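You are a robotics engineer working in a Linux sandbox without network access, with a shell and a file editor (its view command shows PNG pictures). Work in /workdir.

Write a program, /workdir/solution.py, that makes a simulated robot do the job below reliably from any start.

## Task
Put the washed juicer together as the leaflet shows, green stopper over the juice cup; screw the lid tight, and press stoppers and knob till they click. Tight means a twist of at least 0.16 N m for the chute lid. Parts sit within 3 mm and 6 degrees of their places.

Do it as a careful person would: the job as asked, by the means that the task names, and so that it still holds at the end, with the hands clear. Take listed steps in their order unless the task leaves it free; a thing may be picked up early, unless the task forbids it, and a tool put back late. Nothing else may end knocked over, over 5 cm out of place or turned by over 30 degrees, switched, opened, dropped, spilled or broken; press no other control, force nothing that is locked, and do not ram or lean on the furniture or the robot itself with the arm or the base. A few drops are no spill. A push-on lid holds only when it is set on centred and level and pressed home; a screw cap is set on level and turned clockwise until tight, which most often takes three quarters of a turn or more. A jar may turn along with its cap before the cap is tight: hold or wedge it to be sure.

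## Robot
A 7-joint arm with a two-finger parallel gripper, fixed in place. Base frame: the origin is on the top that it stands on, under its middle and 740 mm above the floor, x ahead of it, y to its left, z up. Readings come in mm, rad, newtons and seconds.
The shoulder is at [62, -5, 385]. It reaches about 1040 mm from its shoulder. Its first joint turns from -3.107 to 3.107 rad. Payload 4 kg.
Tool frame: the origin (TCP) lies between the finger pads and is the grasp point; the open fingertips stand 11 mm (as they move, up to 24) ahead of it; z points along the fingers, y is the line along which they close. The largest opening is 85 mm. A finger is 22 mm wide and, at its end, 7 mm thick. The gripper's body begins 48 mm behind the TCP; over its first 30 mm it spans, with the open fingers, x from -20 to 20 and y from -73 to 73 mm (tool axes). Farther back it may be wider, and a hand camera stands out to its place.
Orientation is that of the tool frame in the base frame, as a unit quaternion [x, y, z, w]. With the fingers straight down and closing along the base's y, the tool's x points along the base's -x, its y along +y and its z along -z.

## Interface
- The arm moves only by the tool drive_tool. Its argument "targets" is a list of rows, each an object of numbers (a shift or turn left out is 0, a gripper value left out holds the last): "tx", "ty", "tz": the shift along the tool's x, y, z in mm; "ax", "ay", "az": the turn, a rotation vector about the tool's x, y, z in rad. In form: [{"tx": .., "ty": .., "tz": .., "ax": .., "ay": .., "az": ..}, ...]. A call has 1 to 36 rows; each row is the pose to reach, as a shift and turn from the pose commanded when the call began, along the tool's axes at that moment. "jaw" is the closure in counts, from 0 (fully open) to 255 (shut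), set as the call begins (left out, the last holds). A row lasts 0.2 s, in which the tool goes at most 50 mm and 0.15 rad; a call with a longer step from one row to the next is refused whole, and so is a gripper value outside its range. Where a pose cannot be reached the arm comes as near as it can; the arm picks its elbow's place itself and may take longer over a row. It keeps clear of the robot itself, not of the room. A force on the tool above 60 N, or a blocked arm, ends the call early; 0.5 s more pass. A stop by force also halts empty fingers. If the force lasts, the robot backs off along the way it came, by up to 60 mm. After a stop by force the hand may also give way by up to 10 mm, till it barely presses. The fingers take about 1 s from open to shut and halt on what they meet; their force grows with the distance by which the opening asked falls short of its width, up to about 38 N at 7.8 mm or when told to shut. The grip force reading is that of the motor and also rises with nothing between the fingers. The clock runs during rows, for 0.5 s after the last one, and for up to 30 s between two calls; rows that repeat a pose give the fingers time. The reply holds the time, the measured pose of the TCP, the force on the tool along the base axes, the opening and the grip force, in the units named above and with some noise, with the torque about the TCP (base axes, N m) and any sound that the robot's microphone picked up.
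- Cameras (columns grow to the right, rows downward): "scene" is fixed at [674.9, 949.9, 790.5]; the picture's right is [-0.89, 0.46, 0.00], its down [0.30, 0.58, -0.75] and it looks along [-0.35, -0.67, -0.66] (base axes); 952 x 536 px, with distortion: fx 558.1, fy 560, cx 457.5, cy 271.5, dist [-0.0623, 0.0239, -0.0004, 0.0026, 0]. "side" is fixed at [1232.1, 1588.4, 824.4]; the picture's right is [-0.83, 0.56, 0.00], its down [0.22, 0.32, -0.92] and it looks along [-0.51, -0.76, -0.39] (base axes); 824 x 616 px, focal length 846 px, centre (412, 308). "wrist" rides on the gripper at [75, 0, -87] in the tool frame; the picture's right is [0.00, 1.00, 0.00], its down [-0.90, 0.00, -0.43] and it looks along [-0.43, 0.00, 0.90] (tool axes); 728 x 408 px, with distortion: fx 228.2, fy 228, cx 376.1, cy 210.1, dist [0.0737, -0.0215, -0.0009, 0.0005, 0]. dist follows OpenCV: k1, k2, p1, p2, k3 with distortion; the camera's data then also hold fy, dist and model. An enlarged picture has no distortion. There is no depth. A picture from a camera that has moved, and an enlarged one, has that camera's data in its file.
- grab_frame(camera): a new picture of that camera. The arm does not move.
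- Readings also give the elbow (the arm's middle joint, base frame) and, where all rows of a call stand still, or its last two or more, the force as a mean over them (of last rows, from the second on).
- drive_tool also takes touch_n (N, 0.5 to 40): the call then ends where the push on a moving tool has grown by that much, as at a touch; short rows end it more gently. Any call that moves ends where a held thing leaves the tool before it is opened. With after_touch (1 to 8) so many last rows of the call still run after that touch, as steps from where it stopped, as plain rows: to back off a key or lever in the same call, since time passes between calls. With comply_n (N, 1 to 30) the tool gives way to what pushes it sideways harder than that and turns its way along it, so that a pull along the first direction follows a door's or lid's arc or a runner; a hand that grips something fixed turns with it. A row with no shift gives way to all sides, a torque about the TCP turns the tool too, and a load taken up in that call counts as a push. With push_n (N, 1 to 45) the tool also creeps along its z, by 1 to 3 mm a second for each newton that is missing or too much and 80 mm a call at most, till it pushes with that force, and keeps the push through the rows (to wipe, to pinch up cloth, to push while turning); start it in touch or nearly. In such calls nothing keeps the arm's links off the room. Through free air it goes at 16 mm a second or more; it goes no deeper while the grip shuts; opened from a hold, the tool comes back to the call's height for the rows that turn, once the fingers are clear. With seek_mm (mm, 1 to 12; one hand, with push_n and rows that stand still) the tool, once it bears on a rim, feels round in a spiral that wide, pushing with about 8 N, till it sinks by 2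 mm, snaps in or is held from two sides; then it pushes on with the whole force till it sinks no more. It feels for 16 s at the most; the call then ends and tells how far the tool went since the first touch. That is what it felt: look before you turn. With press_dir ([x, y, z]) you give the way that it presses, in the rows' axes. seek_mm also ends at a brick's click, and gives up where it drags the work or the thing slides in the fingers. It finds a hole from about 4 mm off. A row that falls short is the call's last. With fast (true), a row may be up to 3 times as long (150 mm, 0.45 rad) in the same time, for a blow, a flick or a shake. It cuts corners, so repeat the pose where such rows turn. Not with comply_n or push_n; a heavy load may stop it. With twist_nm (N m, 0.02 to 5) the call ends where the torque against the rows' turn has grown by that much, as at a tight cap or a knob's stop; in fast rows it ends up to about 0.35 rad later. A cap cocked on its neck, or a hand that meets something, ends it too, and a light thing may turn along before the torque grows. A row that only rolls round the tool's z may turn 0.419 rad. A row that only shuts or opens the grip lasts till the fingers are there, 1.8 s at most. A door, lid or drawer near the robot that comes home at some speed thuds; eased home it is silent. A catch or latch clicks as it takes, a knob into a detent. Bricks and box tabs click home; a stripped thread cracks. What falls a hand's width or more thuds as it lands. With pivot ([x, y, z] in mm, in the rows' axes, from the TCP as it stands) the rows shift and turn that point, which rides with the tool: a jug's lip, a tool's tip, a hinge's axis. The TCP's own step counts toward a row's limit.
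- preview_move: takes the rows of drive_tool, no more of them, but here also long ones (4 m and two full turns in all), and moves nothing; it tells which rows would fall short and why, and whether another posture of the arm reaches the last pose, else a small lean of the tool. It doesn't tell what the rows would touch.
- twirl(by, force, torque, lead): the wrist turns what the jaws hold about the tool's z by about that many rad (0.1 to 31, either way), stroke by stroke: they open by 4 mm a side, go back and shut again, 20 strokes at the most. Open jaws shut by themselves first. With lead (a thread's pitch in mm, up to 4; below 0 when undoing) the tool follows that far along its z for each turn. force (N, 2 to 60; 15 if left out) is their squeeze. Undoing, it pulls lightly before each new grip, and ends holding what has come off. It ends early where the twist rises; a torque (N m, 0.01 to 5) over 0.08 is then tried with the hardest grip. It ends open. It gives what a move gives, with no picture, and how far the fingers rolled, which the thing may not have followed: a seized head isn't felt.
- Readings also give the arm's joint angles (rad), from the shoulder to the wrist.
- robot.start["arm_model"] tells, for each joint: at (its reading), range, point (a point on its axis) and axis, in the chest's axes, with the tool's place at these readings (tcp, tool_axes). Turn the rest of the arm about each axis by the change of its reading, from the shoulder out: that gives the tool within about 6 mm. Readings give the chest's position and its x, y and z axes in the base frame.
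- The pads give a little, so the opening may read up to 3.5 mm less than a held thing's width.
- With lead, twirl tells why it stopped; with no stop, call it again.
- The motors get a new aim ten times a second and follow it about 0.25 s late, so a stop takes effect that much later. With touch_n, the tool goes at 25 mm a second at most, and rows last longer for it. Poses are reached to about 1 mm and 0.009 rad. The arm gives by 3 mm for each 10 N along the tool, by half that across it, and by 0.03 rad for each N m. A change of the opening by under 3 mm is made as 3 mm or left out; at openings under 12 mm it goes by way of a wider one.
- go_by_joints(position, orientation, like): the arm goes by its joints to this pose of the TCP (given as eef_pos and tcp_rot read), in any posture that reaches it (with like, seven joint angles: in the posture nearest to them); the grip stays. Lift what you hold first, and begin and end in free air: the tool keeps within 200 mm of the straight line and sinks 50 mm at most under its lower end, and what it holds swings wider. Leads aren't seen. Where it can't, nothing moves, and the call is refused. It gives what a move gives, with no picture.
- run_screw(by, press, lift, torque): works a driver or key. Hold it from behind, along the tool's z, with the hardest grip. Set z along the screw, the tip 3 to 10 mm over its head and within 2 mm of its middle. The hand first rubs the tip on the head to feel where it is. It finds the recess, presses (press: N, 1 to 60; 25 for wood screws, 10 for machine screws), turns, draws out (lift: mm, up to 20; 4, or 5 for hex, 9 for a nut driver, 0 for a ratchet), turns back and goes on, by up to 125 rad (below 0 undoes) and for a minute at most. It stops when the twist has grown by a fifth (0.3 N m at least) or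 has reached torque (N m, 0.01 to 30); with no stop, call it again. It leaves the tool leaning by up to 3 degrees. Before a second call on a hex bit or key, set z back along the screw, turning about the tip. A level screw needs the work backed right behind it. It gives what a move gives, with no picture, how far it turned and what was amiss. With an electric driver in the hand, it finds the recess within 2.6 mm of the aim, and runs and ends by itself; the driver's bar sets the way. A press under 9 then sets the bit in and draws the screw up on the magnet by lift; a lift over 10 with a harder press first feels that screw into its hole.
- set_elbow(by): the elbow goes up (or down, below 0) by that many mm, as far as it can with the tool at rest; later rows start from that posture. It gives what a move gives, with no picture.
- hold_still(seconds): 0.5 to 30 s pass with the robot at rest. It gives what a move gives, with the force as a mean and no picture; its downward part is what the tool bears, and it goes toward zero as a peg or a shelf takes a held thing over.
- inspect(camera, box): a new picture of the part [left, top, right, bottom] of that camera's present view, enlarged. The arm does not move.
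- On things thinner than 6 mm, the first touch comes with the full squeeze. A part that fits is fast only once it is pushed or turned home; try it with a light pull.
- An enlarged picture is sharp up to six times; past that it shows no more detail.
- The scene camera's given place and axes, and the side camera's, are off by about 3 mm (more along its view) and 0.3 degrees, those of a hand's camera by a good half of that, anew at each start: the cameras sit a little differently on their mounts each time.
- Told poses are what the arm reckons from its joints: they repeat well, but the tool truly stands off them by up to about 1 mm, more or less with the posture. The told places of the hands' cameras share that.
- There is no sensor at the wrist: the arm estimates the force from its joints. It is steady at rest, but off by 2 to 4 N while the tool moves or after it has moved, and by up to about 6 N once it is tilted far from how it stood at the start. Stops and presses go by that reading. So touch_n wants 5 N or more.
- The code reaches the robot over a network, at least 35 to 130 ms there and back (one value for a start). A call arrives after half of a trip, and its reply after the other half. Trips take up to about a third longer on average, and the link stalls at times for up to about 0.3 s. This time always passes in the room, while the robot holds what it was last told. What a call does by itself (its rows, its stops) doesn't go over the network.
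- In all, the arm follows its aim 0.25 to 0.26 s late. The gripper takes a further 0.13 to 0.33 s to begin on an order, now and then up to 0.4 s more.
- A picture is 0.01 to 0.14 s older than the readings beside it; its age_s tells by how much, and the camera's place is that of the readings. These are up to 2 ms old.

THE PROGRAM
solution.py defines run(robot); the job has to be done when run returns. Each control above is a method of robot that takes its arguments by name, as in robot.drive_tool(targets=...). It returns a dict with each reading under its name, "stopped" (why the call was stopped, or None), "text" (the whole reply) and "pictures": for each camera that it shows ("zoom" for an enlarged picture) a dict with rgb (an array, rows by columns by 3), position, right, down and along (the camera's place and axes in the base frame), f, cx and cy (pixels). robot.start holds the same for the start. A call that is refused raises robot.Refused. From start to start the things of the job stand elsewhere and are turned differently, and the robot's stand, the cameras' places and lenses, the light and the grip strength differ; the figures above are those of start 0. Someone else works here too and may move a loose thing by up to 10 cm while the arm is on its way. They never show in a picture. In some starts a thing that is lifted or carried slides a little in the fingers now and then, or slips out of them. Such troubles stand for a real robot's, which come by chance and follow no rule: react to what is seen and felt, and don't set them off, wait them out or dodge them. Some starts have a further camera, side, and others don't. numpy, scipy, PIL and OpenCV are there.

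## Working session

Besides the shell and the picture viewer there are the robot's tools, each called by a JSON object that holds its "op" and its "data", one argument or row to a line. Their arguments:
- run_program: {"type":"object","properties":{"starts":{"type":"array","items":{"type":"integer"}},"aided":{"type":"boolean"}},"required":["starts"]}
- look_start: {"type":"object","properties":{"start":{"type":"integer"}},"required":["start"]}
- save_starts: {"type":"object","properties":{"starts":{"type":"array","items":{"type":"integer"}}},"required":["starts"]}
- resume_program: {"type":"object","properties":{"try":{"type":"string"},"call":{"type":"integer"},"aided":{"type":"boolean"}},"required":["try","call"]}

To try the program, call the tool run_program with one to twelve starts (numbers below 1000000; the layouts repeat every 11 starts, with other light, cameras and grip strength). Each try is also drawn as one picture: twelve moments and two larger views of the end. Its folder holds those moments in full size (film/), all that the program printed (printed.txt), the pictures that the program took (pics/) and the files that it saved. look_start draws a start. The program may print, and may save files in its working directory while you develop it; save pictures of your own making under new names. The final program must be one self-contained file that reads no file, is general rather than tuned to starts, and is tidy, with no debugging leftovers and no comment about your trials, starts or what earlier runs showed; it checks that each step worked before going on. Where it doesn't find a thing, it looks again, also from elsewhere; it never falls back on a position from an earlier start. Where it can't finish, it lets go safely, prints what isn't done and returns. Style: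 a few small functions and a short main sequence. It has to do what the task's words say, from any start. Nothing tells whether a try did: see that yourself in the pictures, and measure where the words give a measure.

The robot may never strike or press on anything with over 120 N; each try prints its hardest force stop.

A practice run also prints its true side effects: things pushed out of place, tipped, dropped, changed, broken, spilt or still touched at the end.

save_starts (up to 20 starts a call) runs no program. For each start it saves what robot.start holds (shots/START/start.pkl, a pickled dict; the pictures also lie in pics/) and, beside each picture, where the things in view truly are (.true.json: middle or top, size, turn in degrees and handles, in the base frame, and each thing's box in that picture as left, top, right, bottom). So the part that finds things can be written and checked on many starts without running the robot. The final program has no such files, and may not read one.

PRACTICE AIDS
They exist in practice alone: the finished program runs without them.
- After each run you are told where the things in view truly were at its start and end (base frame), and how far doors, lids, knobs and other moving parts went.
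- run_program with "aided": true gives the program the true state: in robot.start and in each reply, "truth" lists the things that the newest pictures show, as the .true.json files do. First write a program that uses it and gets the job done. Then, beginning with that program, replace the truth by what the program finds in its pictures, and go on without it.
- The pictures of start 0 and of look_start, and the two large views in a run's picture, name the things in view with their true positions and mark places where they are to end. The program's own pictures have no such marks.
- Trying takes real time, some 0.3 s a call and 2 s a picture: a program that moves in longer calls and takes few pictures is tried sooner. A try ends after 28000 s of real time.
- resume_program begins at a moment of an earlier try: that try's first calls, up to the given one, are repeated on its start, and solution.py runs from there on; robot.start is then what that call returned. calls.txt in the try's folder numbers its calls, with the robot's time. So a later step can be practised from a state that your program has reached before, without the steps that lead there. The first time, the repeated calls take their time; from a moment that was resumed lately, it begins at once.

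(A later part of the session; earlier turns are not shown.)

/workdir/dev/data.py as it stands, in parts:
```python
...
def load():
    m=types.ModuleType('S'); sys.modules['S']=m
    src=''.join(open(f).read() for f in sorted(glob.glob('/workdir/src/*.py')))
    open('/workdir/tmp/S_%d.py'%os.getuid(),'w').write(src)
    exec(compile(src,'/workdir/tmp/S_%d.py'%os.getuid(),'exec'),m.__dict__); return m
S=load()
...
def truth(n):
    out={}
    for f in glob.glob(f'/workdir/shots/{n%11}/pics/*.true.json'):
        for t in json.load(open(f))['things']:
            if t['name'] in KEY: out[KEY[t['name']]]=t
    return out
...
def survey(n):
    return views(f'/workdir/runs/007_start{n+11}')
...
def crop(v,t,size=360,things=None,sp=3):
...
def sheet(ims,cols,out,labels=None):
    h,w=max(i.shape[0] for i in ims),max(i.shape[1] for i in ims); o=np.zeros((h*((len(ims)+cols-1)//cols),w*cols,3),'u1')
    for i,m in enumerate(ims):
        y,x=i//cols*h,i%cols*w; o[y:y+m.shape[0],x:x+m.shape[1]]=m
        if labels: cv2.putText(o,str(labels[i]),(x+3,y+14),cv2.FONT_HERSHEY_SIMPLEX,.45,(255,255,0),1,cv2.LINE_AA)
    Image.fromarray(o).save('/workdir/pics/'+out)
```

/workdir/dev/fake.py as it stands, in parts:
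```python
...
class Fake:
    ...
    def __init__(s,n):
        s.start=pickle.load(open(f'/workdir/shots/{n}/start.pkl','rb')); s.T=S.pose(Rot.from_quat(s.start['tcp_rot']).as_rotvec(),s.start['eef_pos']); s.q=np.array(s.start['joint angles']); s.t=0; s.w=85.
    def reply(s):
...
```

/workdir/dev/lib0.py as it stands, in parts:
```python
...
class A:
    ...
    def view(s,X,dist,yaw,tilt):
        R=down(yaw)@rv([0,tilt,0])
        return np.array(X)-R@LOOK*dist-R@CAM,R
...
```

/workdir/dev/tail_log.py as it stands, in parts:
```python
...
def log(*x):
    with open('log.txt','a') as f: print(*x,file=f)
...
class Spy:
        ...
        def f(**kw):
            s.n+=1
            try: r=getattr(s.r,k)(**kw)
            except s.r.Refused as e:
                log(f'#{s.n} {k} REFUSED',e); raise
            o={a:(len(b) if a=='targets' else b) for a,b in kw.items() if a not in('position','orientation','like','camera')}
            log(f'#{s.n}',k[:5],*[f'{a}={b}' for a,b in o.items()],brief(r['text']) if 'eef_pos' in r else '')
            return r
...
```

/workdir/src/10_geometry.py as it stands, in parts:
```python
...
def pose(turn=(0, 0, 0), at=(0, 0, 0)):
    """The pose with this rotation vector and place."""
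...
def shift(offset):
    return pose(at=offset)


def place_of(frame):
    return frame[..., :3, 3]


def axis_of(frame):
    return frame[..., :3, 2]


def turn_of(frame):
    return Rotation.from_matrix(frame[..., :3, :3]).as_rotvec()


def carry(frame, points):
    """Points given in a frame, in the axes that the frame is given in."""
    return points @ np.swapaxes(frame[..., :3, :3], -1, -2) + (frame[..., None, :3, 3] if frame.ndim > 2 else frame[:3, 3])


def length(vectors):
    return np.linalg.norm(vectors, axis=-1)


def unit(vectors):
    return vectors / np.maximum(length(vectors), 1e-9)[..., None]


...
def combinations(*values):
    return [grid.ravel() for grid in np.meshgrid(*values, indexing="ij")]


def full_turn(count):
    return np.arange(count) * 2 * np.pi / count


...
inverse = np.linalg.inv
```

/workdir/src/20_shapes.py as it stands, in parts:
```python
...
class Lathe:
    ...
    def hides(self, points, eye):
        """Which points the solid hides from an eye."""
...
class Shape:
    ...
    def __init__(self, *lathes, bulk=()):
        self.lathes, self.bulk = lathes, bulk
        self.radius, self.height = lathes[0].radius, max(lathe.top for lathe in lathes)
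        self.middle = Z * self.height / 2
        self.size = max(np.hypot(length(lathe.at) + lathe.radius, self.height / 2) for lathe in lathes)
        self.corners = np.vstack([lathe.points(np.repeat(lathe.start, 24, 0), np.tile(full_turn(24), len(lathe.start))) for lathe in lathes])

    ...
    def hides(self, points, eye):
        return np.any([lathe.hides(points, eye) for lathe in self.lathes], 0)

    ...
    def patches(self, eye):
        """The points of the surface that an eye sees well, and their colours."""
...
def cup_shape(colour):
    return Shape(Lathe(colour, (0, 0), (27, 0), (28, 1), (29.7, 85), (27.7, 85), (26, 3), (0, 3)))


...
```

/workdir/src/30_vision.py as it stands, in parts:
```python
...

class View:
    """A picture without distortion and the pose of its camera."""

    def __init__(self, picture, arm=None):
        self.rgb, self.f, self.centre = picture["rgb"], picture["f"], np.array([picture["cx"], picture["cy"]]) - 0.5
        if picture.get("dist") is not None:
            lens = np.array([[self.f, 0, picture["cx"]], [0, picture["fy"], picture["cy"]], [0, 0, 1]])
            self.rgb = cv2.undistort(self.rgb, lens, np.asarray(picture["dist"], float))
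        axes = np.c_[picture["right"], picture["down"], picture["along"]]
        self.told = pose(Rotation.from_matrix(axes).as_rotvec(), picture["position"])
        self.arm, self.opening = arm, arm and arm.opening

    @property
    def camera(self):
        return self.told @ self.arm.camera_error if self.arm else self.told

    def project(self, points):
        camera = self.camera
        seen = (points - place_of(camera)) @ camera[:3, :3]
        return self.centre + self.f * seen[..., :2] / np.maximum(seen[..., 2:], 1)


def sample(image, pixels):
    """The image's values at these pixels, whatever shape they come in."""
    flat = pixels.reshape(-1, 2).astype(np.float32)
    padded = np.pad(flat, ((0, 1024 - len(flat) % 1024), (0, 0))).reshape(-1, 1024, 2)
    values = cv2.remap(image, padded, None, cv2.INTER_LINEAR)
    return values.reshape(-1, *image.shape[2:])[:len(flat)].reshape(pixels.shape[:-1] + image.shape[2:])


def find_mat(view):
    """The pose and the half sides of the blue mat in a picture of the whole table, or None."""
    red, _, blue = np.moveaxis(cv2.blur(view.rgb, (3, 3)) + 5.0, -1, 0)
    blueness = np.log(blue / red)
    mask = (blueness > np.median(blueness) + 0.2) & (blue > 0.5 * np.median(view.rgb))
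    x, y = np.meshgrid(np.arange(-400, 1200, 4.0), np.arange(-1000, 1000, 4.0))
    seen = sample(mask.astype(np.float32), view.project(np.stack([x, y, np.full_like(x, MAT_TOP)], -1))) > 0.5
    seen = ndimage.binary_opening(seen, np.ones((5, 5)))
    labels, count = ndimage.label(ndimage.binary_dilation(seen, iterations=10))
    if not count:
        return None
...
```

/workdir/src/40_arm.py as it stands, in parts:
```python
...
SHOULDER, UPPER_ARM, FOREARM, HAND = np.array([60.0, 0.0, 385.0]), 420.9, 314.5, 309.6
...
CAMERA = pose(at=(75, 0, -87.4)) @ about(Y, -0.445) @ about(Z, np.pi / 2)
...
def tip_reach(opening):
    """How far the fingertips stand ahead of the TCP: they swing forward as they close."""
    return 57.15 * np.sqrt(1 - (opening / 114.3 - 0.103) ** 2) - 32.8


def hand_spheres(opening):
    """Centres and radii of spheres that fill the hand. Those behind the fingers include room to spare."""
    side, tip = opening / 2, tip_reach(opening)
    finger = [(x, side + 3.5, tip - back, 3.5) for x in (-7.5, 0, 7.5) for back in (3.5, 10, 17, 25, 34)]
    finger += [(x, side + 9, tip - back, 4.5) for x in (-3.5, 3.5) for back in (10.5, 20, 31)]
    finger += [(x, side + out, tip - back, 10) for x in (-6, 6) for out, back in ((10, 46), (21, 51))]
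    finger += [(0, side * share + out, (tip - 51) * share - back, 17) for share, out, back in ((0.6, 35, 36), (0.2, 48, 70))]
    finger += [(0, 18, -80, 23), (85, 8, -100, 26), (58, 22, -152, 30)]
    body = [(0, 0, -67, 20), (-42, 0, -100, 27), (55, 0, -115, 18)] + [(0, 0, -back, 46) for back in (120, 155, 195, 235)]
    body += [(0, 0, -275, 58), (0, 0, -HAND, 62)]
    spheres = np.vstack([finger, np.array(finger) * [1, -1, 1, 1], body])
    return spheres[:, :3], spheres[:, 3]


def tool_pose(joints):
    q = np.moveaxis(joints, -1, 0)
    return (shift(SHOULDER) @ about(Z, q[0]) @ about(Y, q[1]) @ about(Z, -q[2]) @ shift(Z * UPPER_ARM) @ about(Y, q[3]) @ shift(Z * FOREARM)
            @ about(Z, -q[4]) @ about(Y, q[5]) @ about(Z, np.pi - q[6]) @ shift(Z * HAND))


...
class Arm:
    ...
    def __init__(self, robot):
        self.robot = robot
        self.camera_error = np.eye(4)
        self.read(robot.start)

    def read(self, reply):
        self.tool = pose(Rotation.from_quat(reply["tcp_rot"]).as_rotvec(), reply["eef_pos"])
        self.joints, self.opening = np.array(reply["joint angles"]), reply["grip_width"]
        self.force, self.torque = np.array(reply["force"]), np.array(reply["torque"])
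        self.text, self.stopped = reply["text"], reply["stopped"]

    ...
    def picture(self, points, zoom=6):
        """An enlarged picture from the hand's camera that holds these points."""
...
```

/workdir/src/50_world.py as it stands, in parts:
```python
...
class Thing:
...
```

View /workdir/pics/m.png

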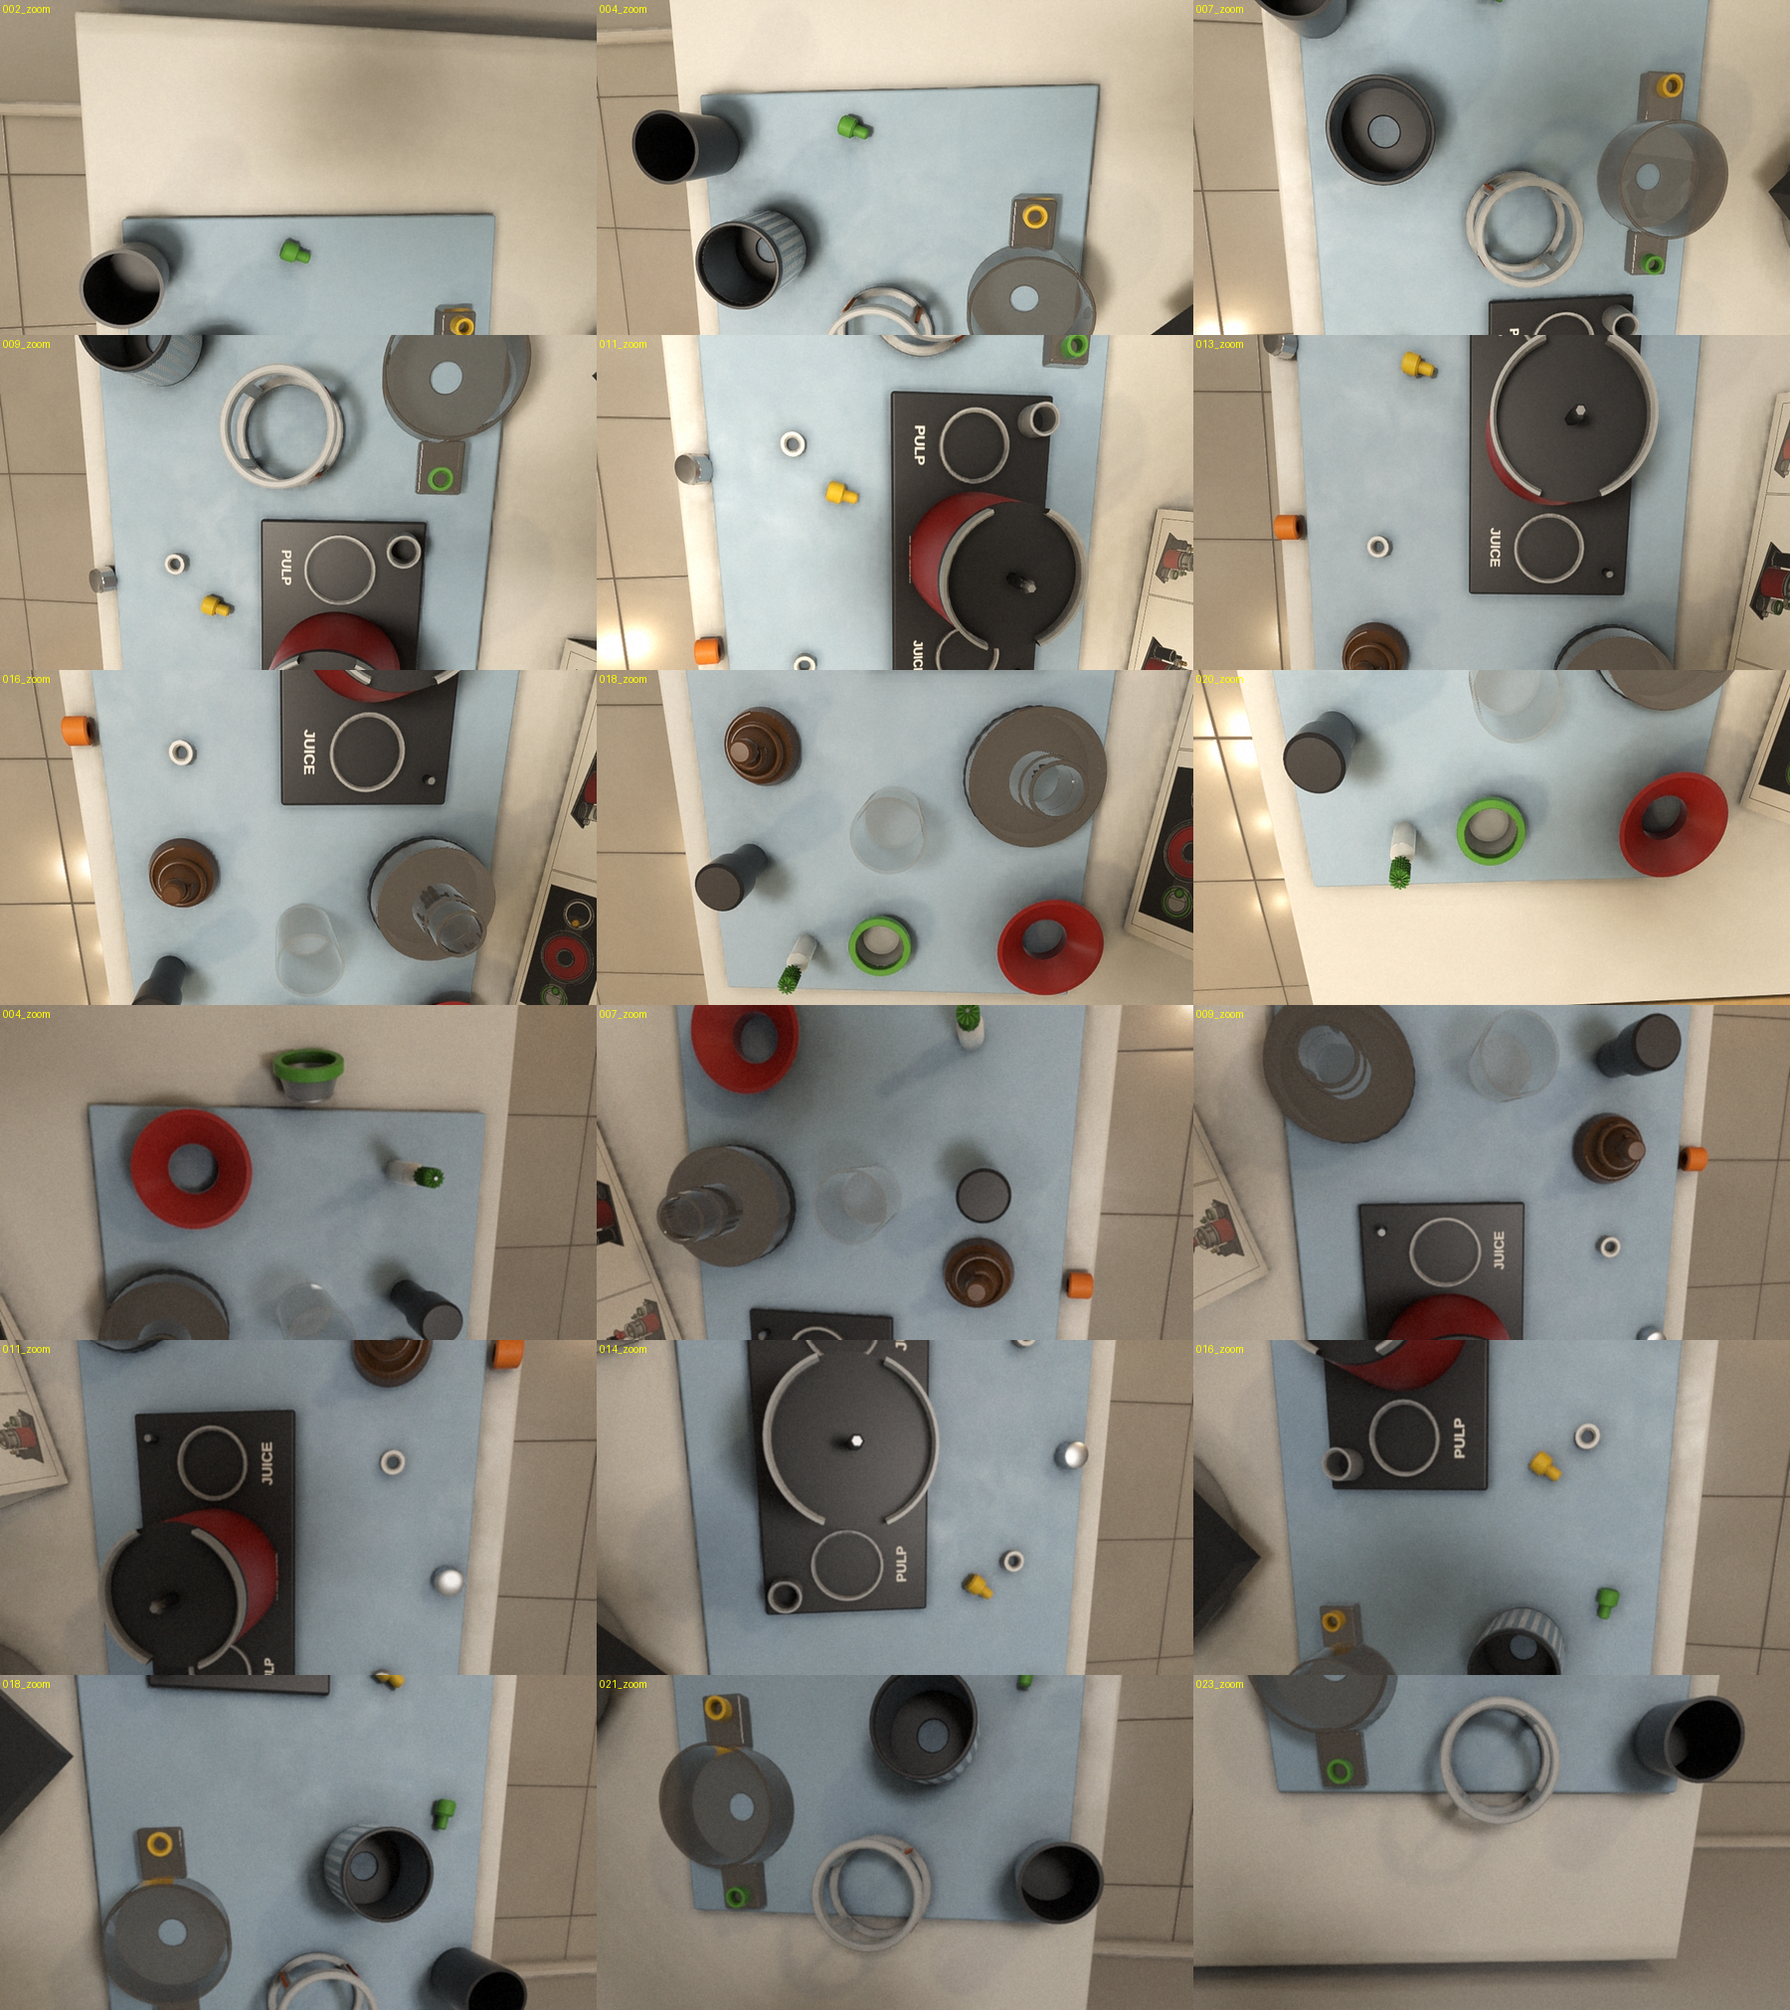

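```bash
cd /workdir && python3 - <<'EOF'
s=open('src/30_vision.py').read()
old=s[s.index('class View:'):s.index('def sample')]
new='''class View:
    """A picture without distortion and the pose of its camera. One from the hand's camera also knows the arm."""

    def __init__(self, picture, arm=None):
        self.rgb, self.f, self.centre = picture["rgb"], picture["f"], np.array([picture["cx"], picture["cy"]]) - 0.5
        if picture.get("dist") is not None:
            lens = np.array([[self.f, 0, picture["cx"]], [0, picture["fy"], picture["cy"]], [0, 0, 1]])
            self.rgb = cv2.undistort(self.rgb, lens, np.asarray(picture["dist"], float))
        axes = np.c_[picture["right"], picture["down"], picture["along"]]
        self.told = pose(Rotation.from_matrix(axes).as_rotvec(), picture["position"])
        self.arm, self.opening = arm, arm and arm.opening
        self.size = np.array(self.rgb.shape[1::-1])

    @property
    def camera(self):
        return self.told @ self.arm.camera_error if self.arm else self.told

    def project(self, points):
        camera = self.camera
        seen = (points - place_of(camera)) @ camera[:3, :3]
        return self.centre + self.f * seen[..., :2] / np.maximum(seen[..., 2:], 1)

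    def holds(self, pixels, margin=3):
        x, y = np.moveaxis(pixels, -1, 0)
        return (x > margin) & (y > margin) & (x < self.size[0] - 1 - margin) & (y < self.size[1] - 1 - margin)

    def scale(self, point):
        """Pixels per millimetre at a point."""
        return self.f / max((point - place_of(self.camera)) @ axis_of(self.camera), 30)

    def shows(self, points, others):
        """Which points neither the fingers nor the other things hide."""
        eye = place_of(self.camera)
        centres, radii = hand_spheres(self.opening)
        centres, rays = carry(self.told @ inverse(CAMERA), centres[centres[:, 2] > -75]) - eye, unit(points - eye)
        along = rays @ centres.T
        hidden = np.any((np.sum(centres ** 2, 1) - along ** 2 < (radii[:0] if False else radii[hand_spheres(self.opening)[0][:, 2] > -75] + 1.5) ** 2) & (along < length(points - eye)[:, None] + 4), 1)
        for thing in others:
            near = length(np.cross(rays, thing.middle - eye)) < thing.shape.size
            if near.any():
                own = inverse(thing.frame)
                hidden[near] |= thing.shape.hides(carry(own, points[near]), carry(own, eye))
        return ~hidden

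    def outline(self, thing, others):
        """The thing's visible edge points in its own frame, the edges' normals in the picture, and weights."""
        points, tangents, weights = thing.shape.edges(carry(inverse(thing.frame), place_of(self.camera)), thing.shape.spacing)
        placed = carry(thing.frame, points)
        run = self.project(carry(thing.frame, points + tangents)) - self.project(placed)
        weights = weights * np.minimum(length(run) / self.scale(thing.middle), 1)
        seen = self.shows(placed, others)
        return points[seen], (unit(run)[:, ::-1] * [1, -1])[seen], weights[seen]

    @cached_property
    def smooth(self):
        """The picture with less grain, and with the colour cast taken out."""
        return cv2.GaussianBlur((self.rgb * self.arm.gains).astype(np.float32), (0, 0), 1.2)

    @cached_property
    def edge_distances(self):
        """The distance to the nearest edge, for eight directions of its normal, one picture below the other."""
        dx, dy = (cv2.Sobel(self.smooth, cv2.CV_32F, *order, scale=8) for order in ((1, 0), (0, 1)))
        edges = cv2.Canny(dx.astype(np.int16), dy.astype(np.int16), 64, 128, L2gradient=True) > 0
        angles = np.arctan2(2 * np.sum(dx * dy, 2), np.sum(dx ** 2 - dy ** 2, 2)) / 2
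        return np.vstack([cv2.distanceTransform(np.uint8(~edges | (abs(np.sin(angles - angle)) > 0.4)), cv2.DIST_L2, 3)
                          for angle in full_turn(8) / 2])


'''
s=s.replace(old,new)
open('src/30_vision.py','w').write(s)
s=open('src/20_shapes.py').read()
s=s.replace("""        self.corners = np.vstack""","""        self.spacing = np.sqrt(self.size) * 0.6
        self.corners = np.vstack""")
open('src/20_shapes.py','w').write(s)
s=open('src/40_arm.py').read()
s=s.replace("self.camera_error = np.eye(4)\n","self.camera_error, self.gains = np.eye(4), np.ones(3)\n")
open('src/40_arm.py','w').write(s)
EOF
python3 - <<'EOF'
s=open('/workdir/src/30_vision.py').read()
old=s[s.index('        centres, radii = hand_spheres(self.opening)'):s.index('        for thing in others:')]
new='''        centres, radii = finger_spheres(self.opening)
        centres, rays = carry(self.told @ inverse(CAMERA), centres) - eye, unit(points - eye)
        along = rays @ centres.T
        hidden = np.any((np.sum(centres ** 2, 1) - along ** 2 < (radii + 1.5) ** 2) & (along < length(points - eye)[:, None] + 4), 1)
'''
open('/workdir/src/30_vision.py','w').write(s.replace(old,new))
s=open('/workdir/src/40_arm.py').read()
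old=s[s.index('def hand_spheres'):s.index('def tool_pose')]
new='''def mirrored(spheres):
    spheres = np.vstack([spheres, np.array(spheres) * [1, -1, 1, 1]])
    return spheres[:, :3], spheres[:, 3]


def joined(*spheres):
    return [np.concatenate(column) for column in zip(*spheres)]


def finger_spheres(opening):
    """Centres and radii of spheres that fill the fingers and their links."""
    side, tip = opening / 2, tip_reach(opening)
    finger = [(x, side + 3.5, tip - back, 3.5) for x in (-7.5, 0, 7.5) for back in (3.5, 10, 17, 25, 34)]
    finger += [(x, side + 9, tip - back, 4.5) for x in (-3.5, 3.5) for back in (10.5, 20, 31)]
    finger += [(x, side + out, tip - back, 10) for x in (-6, 6) for out, back in ((10, 46), (21, 51))]
    finger += [(0, side * share + out, (tip - 51) * share - back, 17) for share, out, back in ((0.6, 35, 36), (0.2, 48, 70))]
    return mirrored(finger)


def hand_spheres(opening):
    """Spheres that fill the whole hand. Those behind the fingers include room to spare."""
    body = [(0, 0, -67, 20), (-42, 0, -100, 27), (55, 0, -115, 18), (0, 0, -275, 58), (0, 0, -HAND, 62)]
    body = np.array(body + [(0, 0, -back, 46) for back in (120, 155, 195, 235)])
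    return joined(finger_spheres(opening), mirrored([(0, 18, -80, 23), (85, 8, -100, 26), (58, 22, -152, 30)]), (body[:, :3], body[:, 3]))


'''
open('/workdir/src/40_arm.py','w').write(s.replace(old,new))
EOF
cat > /workdir/src/60_fit.py <<'EOF'

# ---------------------------------------------------------------- fitting shapes to pictures

def edge_offsets(view, pixels, normals, reach):
    """How far along its normal the likeliest edge lies from each pixel, and how clear it is (0 to 1)."""
    steps = np.arange(-np.ceil(2.5 * reach) - 2, np.ceil(2.5 * reach) + 3)
    profiles = sample(view.smooth, pixels[:, None] + steps[:, None] * normals[:, None])
    slopes = length(profiles[:, 2:] - profiles[:, :-2]) / 2
    before, here, after = slopes[:, :-2], slopes[:, 1:-1], slopes[:, 2:]
    clarity = np.where((here > before) & (here >= after), here ** 2 / (here ** 2 + 12), 0)
    best = np.arange(len(pixels)), np.argmax(clarity * np.sqrt(here) * np.exp(-0.5 * (steps[2:-2] / reach) ** 2), 1)
    between = 0.5 * (before - after)[best] / np.minimum((before - 2 * here + after)[best], -1e-6)
    return steps[2:-2][best[1]] + np.clip(between, -0.5, 0.5), clarity[best]


def edge_equations(view, thing, others, pivot, reach):
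    """Weighted equations for the turn and shift of a thing about a pivot, and of the camera, that bring its edges onto the picture's."""
    points, normals, weights = view.outline(thing, others)
    points = carry(thing.frame, points)
    pixels, scale = view.project(points), view.scale(thing.middle)
    reach = max(reach * scale, 1.0)
    offsets, clarity = edge_offsets(view, pixels, normals, reach)
    weights = np.sqrt(view.holds(pixels, 2 + reach) * weights * clarity / (1 + (2 * offsets / reach) ** 2)) / (1.5 + 0.7 * scale)
    seen = carry(inverse(view.camera), points)
    pull = view.f / seen[:, 2:] * np.c_[normals, -np.sum(normals * seen[:, :2], 1) / seen[:, 2]]
    own_pull = pull @ (inverse(view.camera) @ pivot)[:3, :3]
    return np.c_[np.cross(carry(inverse(pivot), points), own_pull), own_pull, -np.cross(seen, pull), -pull, offsets] * weights[:, None]


def refine(thing, views, others, slack, pivot=None, reach=3.0, camera_slack=(0,) * 6):
    """The thing with its edges drawn onto those of the pictures.

    Slack tells how far it may turn about and shift along the pivot's axes; reach, how far off its edges may be."""
    pivot = shift(thing.middle) if pivot is None else pivot
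    slack, change, first, arm = np.r_[slack, camera_slack], np.zeros(12), inverse(pivot) @ thing.frame, views[0].arm
    error, views = arm.camera_error, showing(views, thing)
    for step in np.geomspace(reach, 0.5, 9) if views else ():
        equations = np.vstack([edge_equations(view, thing, others, pivot @ pose(change[:3], change[3:6]), step) for view in views])
        rates = equations[:, :12] * slack
        change += slack * np.linalg.solve(rates.T @ rates + np.eye(12), rates.T @ equations[:, 12] - change / (slack + 1e-12))
        thing, arm.camera_error = Thing(thing.shape, pivot @ pose(change[:3], change[3:6]) @ first), error @ pose(change[6:9], change[9:])
    return thing


def showing(views, thing):
    return [view for view in views if view.holds(view.project(thing.middle), -0.5 * thing.shape.size * view.scale(thing.middle))]
EOF
cat > /workdir/dev/p1.py <<'EOF'
from data import *
import time
SH={'base':S.BASE,'drum':S.DRUM,'lid':S.LID,'hopper':S.HOPPER,'strainer':S.STRAINER,'pulp cup':S.cup_shape('black'),'pusher':S.PUSHER,'wiper':S.WIPER,'auger':S.AUGER,'juice cup':S.cup_shape('clear'),'sieve':S.SIEVE,'brush':S.BRUSH,'seal':S.SEAL,'knob':S.KNOB}
def upright(n):
    T={}
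    for k,t in truth(n).items():
        if k in SH and t['tilt']==0: T[k]=S.Thing(SH[k],S.pose(S.Z*np.radians(t['yaw']),(*t['centre'][:2],t['foot_top_z'][0])))
    return T
if __name__=='__main__':
  for n in (0,1,5,7,8,10):
    vs=survey(n); T=upright(n); arm=vs[0].arm; t0=time.time()
    b=T['base']
    for i in range(2): b=S.refine(b,vs,[],(0,0,.1,5,5,0),camera_slack=(.004,)*3+(2,)*3)
    print(n,'cam',S.place_of(arm.camera_error),S.turn_of(arm.camera_error)*1e3,'base',S.place_of(b.frame)-S.place_of(T['base'].frame),round(time.time()-t0,1))
    R={k:S.refine(t,vs[:10],[u for u in T.values() if u is not t],(0,0,.1,5,5,0)) for k,t in T.items()}
    print('   ',*[f'{k} {(R[k].frame-T[k].frame)[:2,3].round(1)}' for k in T])
    if n==5:
        ims=[]
        for k,t in R.items():
            for v in sorted(vs,key=lambda v:abs(v.project(t.middle)/v.size-.5).max())[:2]: ims.append(crop(v,t,300))
        sheet(ims,6,'m.png')
EOF
cd /workdir/dev && python3 p1.py
```

```text
0 cam [ 0.37 -0.81  0.95] [-3.52 -0.75 -0.22] base [ 0.42  0.52 -0.  ] 2.5
    juice cup [0.7 0.9] pulp cup [1.2 1.5] sieve [-0.1  0.7] drum [1.6 0.7] seal [0.3 1.2] wiper [0.8 1.2] strainer [0.6 1. ] auger [-0.3  0.8] hopper [0.1 0.1] brush [-0.2  0.6] lid [0.2 0.2] base [0.3 0.7]
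1 cam [ 1.48 -0.69  1.82] [ 0.12 -1.73 -2.37] base [ 1.04 -0.02  0.  ] 2.3
    juice cup [ 1.  -0.2] drum [0.7 0.1] seal [ 1.  -0.1] wiper [ 0.6 -0.1] strainer [0.5 0.2] auger [0.7 0.5] hopper [1.4 0.6] pusher [0.8 0.4] brush [1.1 0.2] lid [1.1 0.1] knob [-0.4  0.9] base [1.  0.1]
5 cam [ 0.19  1.12 -4.61] [ 2.25  4.97 -0.64] base [-0.26 -0.27  0.  ] 2.3
    juice cup [-0.3 -0.9] pulp cup [-0.3  0. ] sieve [ 0.6 -0.7] drum [-0.3  0.2] seal [ 0.2 -0.6] wiper [-0.6  0.4] strainer [-0.6 -0.6] auger [-0.2 -0.9] hopper [ 0.1 -0.4] brush [ 0.7 -0.5] lid [ 0.1 -0.4] knob [-0.9  0.1] base [-0.3 -0.3]
7 cam [-0.27 -0.46 -1.28] [ 1.06 -0.3  -0.69] base [ 0.14 -0.62  0.  ] 2.1
    juice cup [ 0.1 -0.7] pulp cup [ 1.3 -1. ] sieve [ 0.8 -0.5] drum [ 0.  -1.1] wiper [ 0.3 -0.7] strainer [ 1.3 -0.7] auger [-0.5  0.6] hopper [ 0.  -0.9] pusher [ 0.1 -0.5] brush [ 0.1 -0.3] lid [ 0.5 -0.3] base [ 0.1 -0.6]
8 cam [ 1.24 -0.24  0.13] [ 0.84 -3.8  -1.77] base [ 0.28 -0.56  0.  ] 1.4
    juice cup [ 0.3 -0.6] sieve [ 0.1 -0.4] drum [ 0.3 -0.8] seal [ 0.2 -0.4] wiper [ 0.1 -0.7] strainer [ 0.3 -0.8] auger [-1.6 -0.5] hopper [ 0.4 -0.3] pusher [ 0.1 -0.5] brush [-0.1 -0.6] lid [ 0.3 -0.4] knob [ 0.6 -0.6] base [ 0.2 -0.6]
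10 cam [ 0.6   0.12 -0.64] [ 1.96 -1.95 -2.45] base [ 0.67 -0.66  0.  ] 1.8
    juice cup [-0.2 -0.5] pulp cup [ 0.8 -1.2] sieve [ 0.5 -0.8] drum [ 0.8 -0.3] wiper [0.5 0.3] strainer [-0.  -0.5] auger [ 0.2 -0.2] hopper [ 0.7 -0.9] brush [ 1.  -0.6] lid [ 0.9 -1.1] knob [-0.1 -0.3] base [ 0.6 -0.7]
```

View /workdir/pics/m.png

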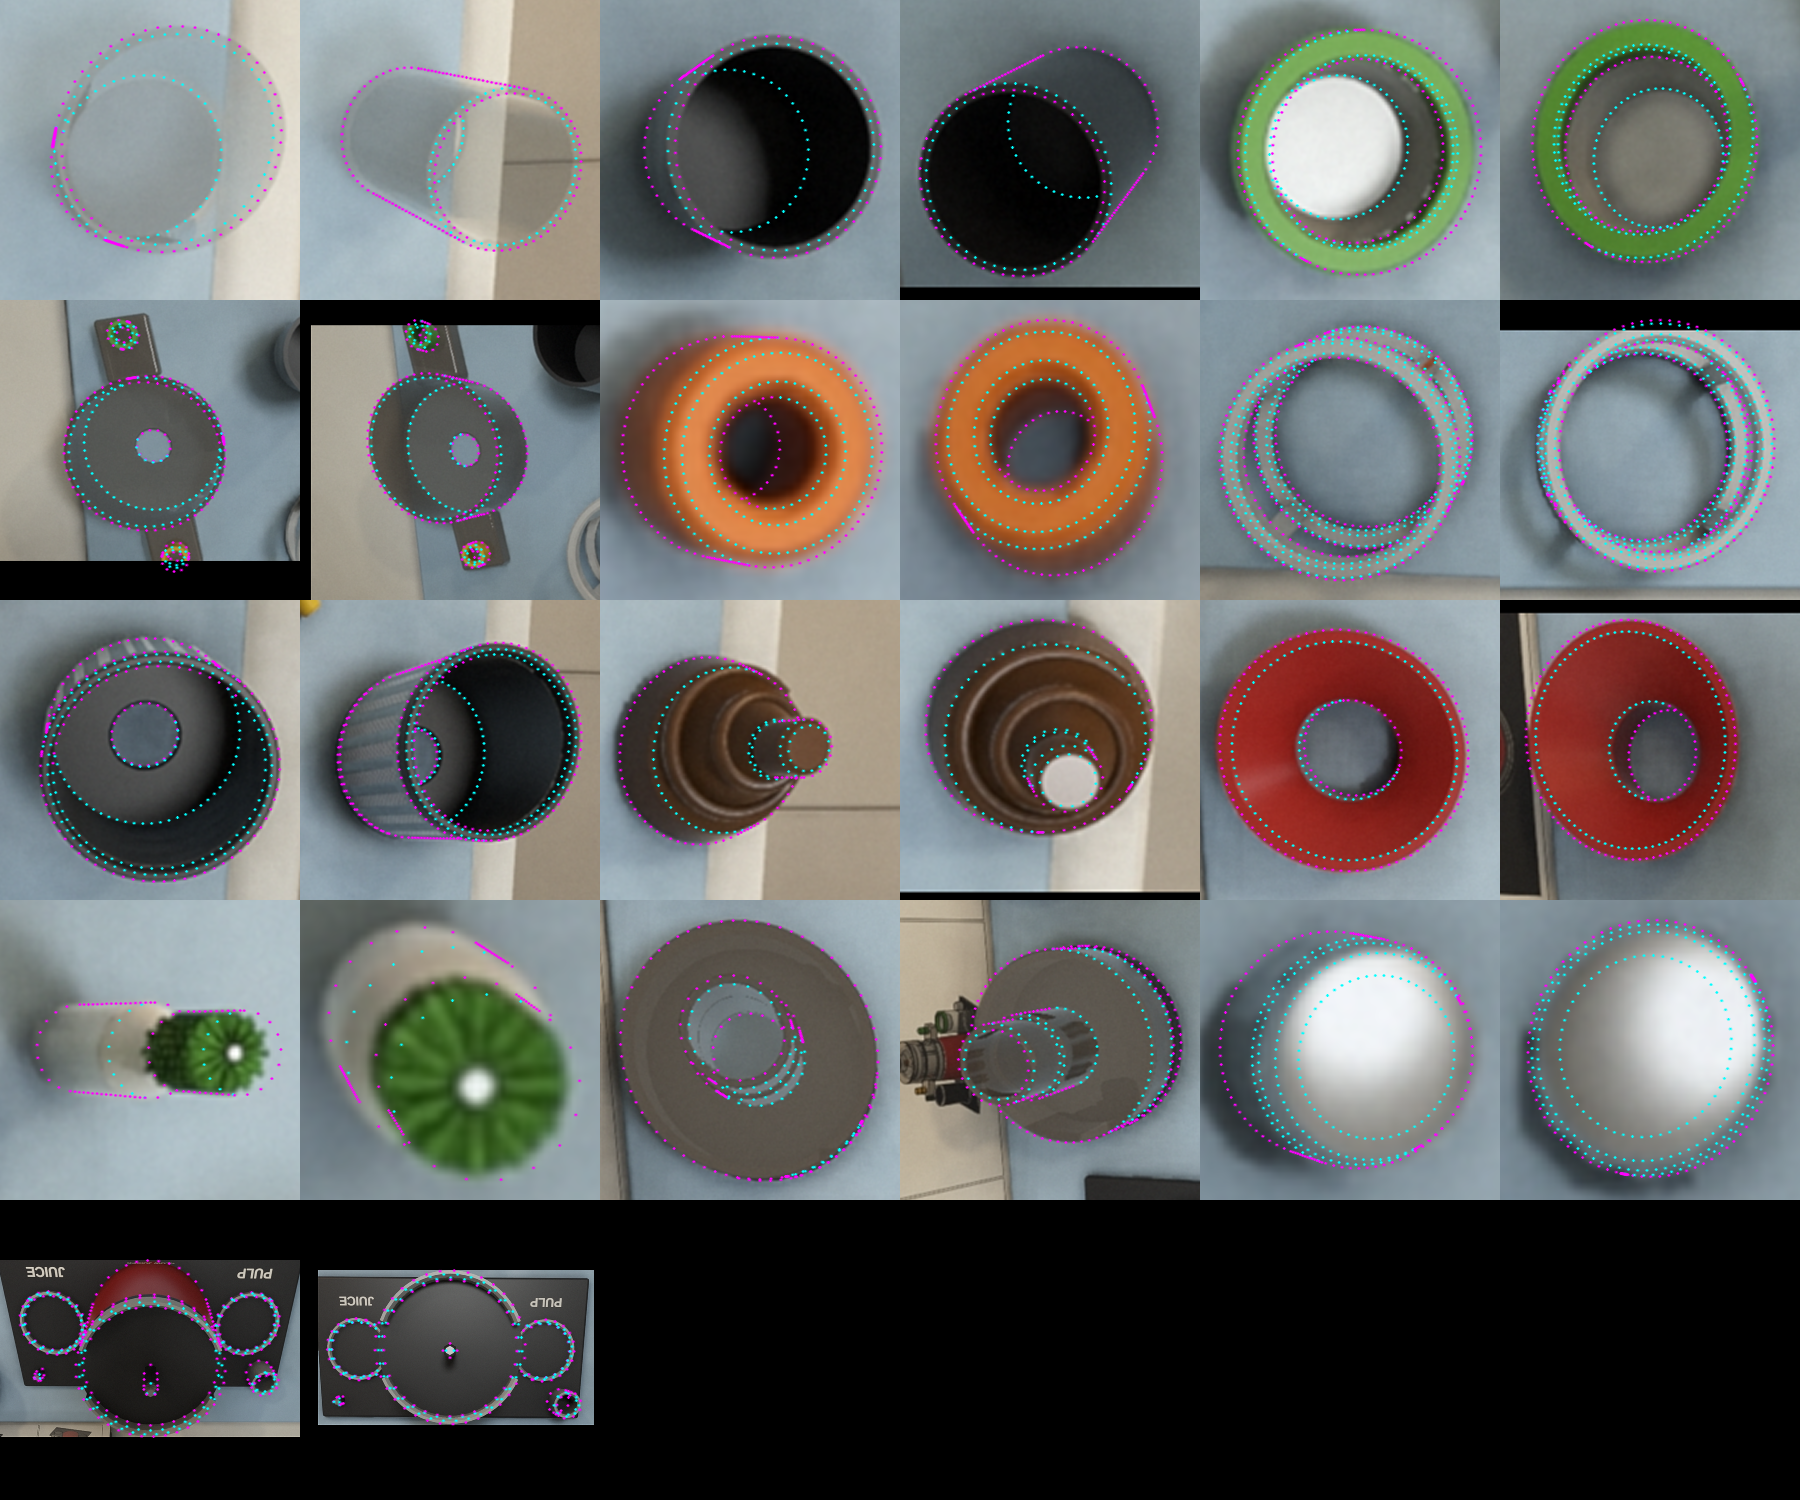

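```bash
cd /workdir/dev && cat > p2.py <<'EOF'
from p1 import *
import collections
St=collections.defaultdict(list)
for n in range(11):
    vs=survey(n); T=upright(n); arm=vs[0].arm
    mat,half=S.find_mat(S.View(pickle.load(open(f'/workdir/shots/{n}/start.pkl','rb'))['pictures']['scene']))
    x,y=S.combinations(np.linspace(-1,1,60),np.linspace(-1,1,24)); P=S.carry(mat,np.c_[x*half[0],y*half[1],0*x+12])
    c=np.vstack([S.sample(v.rgb,v.project(P)[v.holds(v.project(P))]) for v in vs[:10]])
    med=np.percentile(c,60,0); arm.gains=np.array([135,153,165])/med; print(n,med)
    for k,t in T.items():
        for v in S.showing(vs[:10],t):
            p,cs=t.shape.patches(S.carry(S.inverse(t.frame),S.place_of(v.camera))); p=S.carry(t.frame,p); px=v.project(p)
            ok=v.holds(px)&v.shows(p,[u for u in T.values() if u is not t])
            if ok.any():
              for val,c in zip(S.sample(v.smooth,px[ok]),cs[ok]): St[c,k].append(val)
    for v in vs[:10]:
        px=v.project(P); ok=v.holds(px)&v.shows(P,T.values()); St['mat','']+=list(S.sample(v.smooth,px[ok]))
        Q=S.carry(mat,np.c_[np.sign(x)*(half[0]+20+abs(x)*100),y*half[1],0*x]); px=v.project(Q); ok=v.holds(px)
        if ok.any(): St['table','']+=list(S.sample(v.smooth,px[ok]))
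for k in sorted(St):
    a=np.array(St[k])+8; f=np.c_[np.log(a[:,0]/a[:,1]),np.log(a[:,2]/a[:,1]),np.log(a.max(1)/165)]
    print(f'{k[0]:7}{k[1]:10}{len(a):6}',*[np.percentile(f[:,i],[10,50,90]) for i in range(3)])
EOF
python3 p2.py
```

```text
0 [146. 160. 172.]
1 [145. 158. 167.]
2 [146. 163. 169.]
3 [117. 135. 144.]
4 [127. 136. 139.]
5 [145. 160. 167.]
6 [116. 128. 141.]
7 [169. 180. 179.]
8 [156. 178. 187.]
9 [158. 167. 173.]
10 [145. 170. 189.]
black  base         291 [-0.02 -0.    0.03] [-0.03  0.    0.04] [-1.5  -1.11 -0.54]
black  lid           23 [-0.11 -0.07 -0.03] [0.01 0.03 0.06] [-1.34 -1.21 -0.66]
black  pulp cup     543 [-0.12 -0.02  0.03] [-0.03  0.03  0.09] [-2.8  -1.45 -0.73]
black  pusher       403 [-0.12 -0.04  0.03] [-0.03  0.03  0.09] [-1.23 -0.95 -0.51]
black  strainer     738 [-0.13 -0.04  0.  ] [-0.01  0.04  0.09] [-1.93 -1.22 -0.63]
brown  auger        866 [0.06 0.26 0.36] [-0.38 -0.22 -0.01] [-1.11 -0.86 -0.53]
clear  juice cup    737 [-0.12 -0.08  0.02] [-0.07  0.04  0.07] [-0.24 -0.1   0.03]
green  brush        176 [-0.48 -0.42 -0.13] [-0.86 -0.7  -0.19] [-1.15 -0.61 -0.31]
green  drum          51 [-0.49 -0.4  -0.18] [-0.79 -0.67 -0.33] [-0.94 -0.43 -0.27]
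green  sieve        373 [-0.44 -0.35 -0.16] [-0.8  -0.55 -0.2 ] [-0.68 -0.16  0.  ]
grey   base         144 [-0.03  0.    0.04] [-0.06 -0.01  0.02] [-1.14 -0.6  -0.18]
grey   wiper        625 [-0.09 -0.03 -0.  ] [-0.02  0.01  0.06] [-0.53 -0.14  0.07]
mat               33820 [-0.14 -0.12 -0.  ] [-0.    0.07  0.09] [-0.62  0.05  0.17]
metal  base          14 [0.01 0.04 0.09] [-0.11 -0.07 -0.02] [-1.37 -1.14 -0.7 ]
metal  knob        1005 [-0.13 -0.03  0.01] [-0.03  0.02  0.09] [-0.43 -0.07  0.41]
metal  sieve        576 [-0.06 -0.02  0.01] [-0.11 -0.05  0.01] [-0.85 -0.39  0.29]
metal  strainer     196 [-0.15 -0.12 -0.08] [0.05 0.07 0.09] [-0.62 -0.41 -0.27]
orange seal         742 [0.17 0.51 0.64] [-0.68 -0.49 -0.05] [-0.83 -0.01  0.21]
red    base          87 [0.55 0.99 1.14] [-0.09 -0.05  0.03] [-1.05 -0.65 -0.43]
red    hopper      1962 [0.59 1.12 1.31] [-0.16 -0.1   0.02] [-0.68 -0.37 -0.15]
smoke  drum        2004 [-0.06 -0.03  0.05] [-0.07 -0.01  0.03] [-0.76 -0.6  -0.48]
smoke  lid          668 [-0.04  0.04  0.06] [-0.08 -0.06  0.02] [-0.75 -0.63 -0.53]
table             26802 [-0.    0.02  0.05] [-0.09 -0.05 -0.03] [-0.1   0.12  0.22]
white  brush        293 [-0.08 -0.04  0.01] [-0.09 -0.01  0.02] [-0.45 -0.2   0.03]
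yellow drum          55 [0.13 0.19 0.26] [-1.09 -0.88 -0.45] [-0.71 -0.15  0.01]
```

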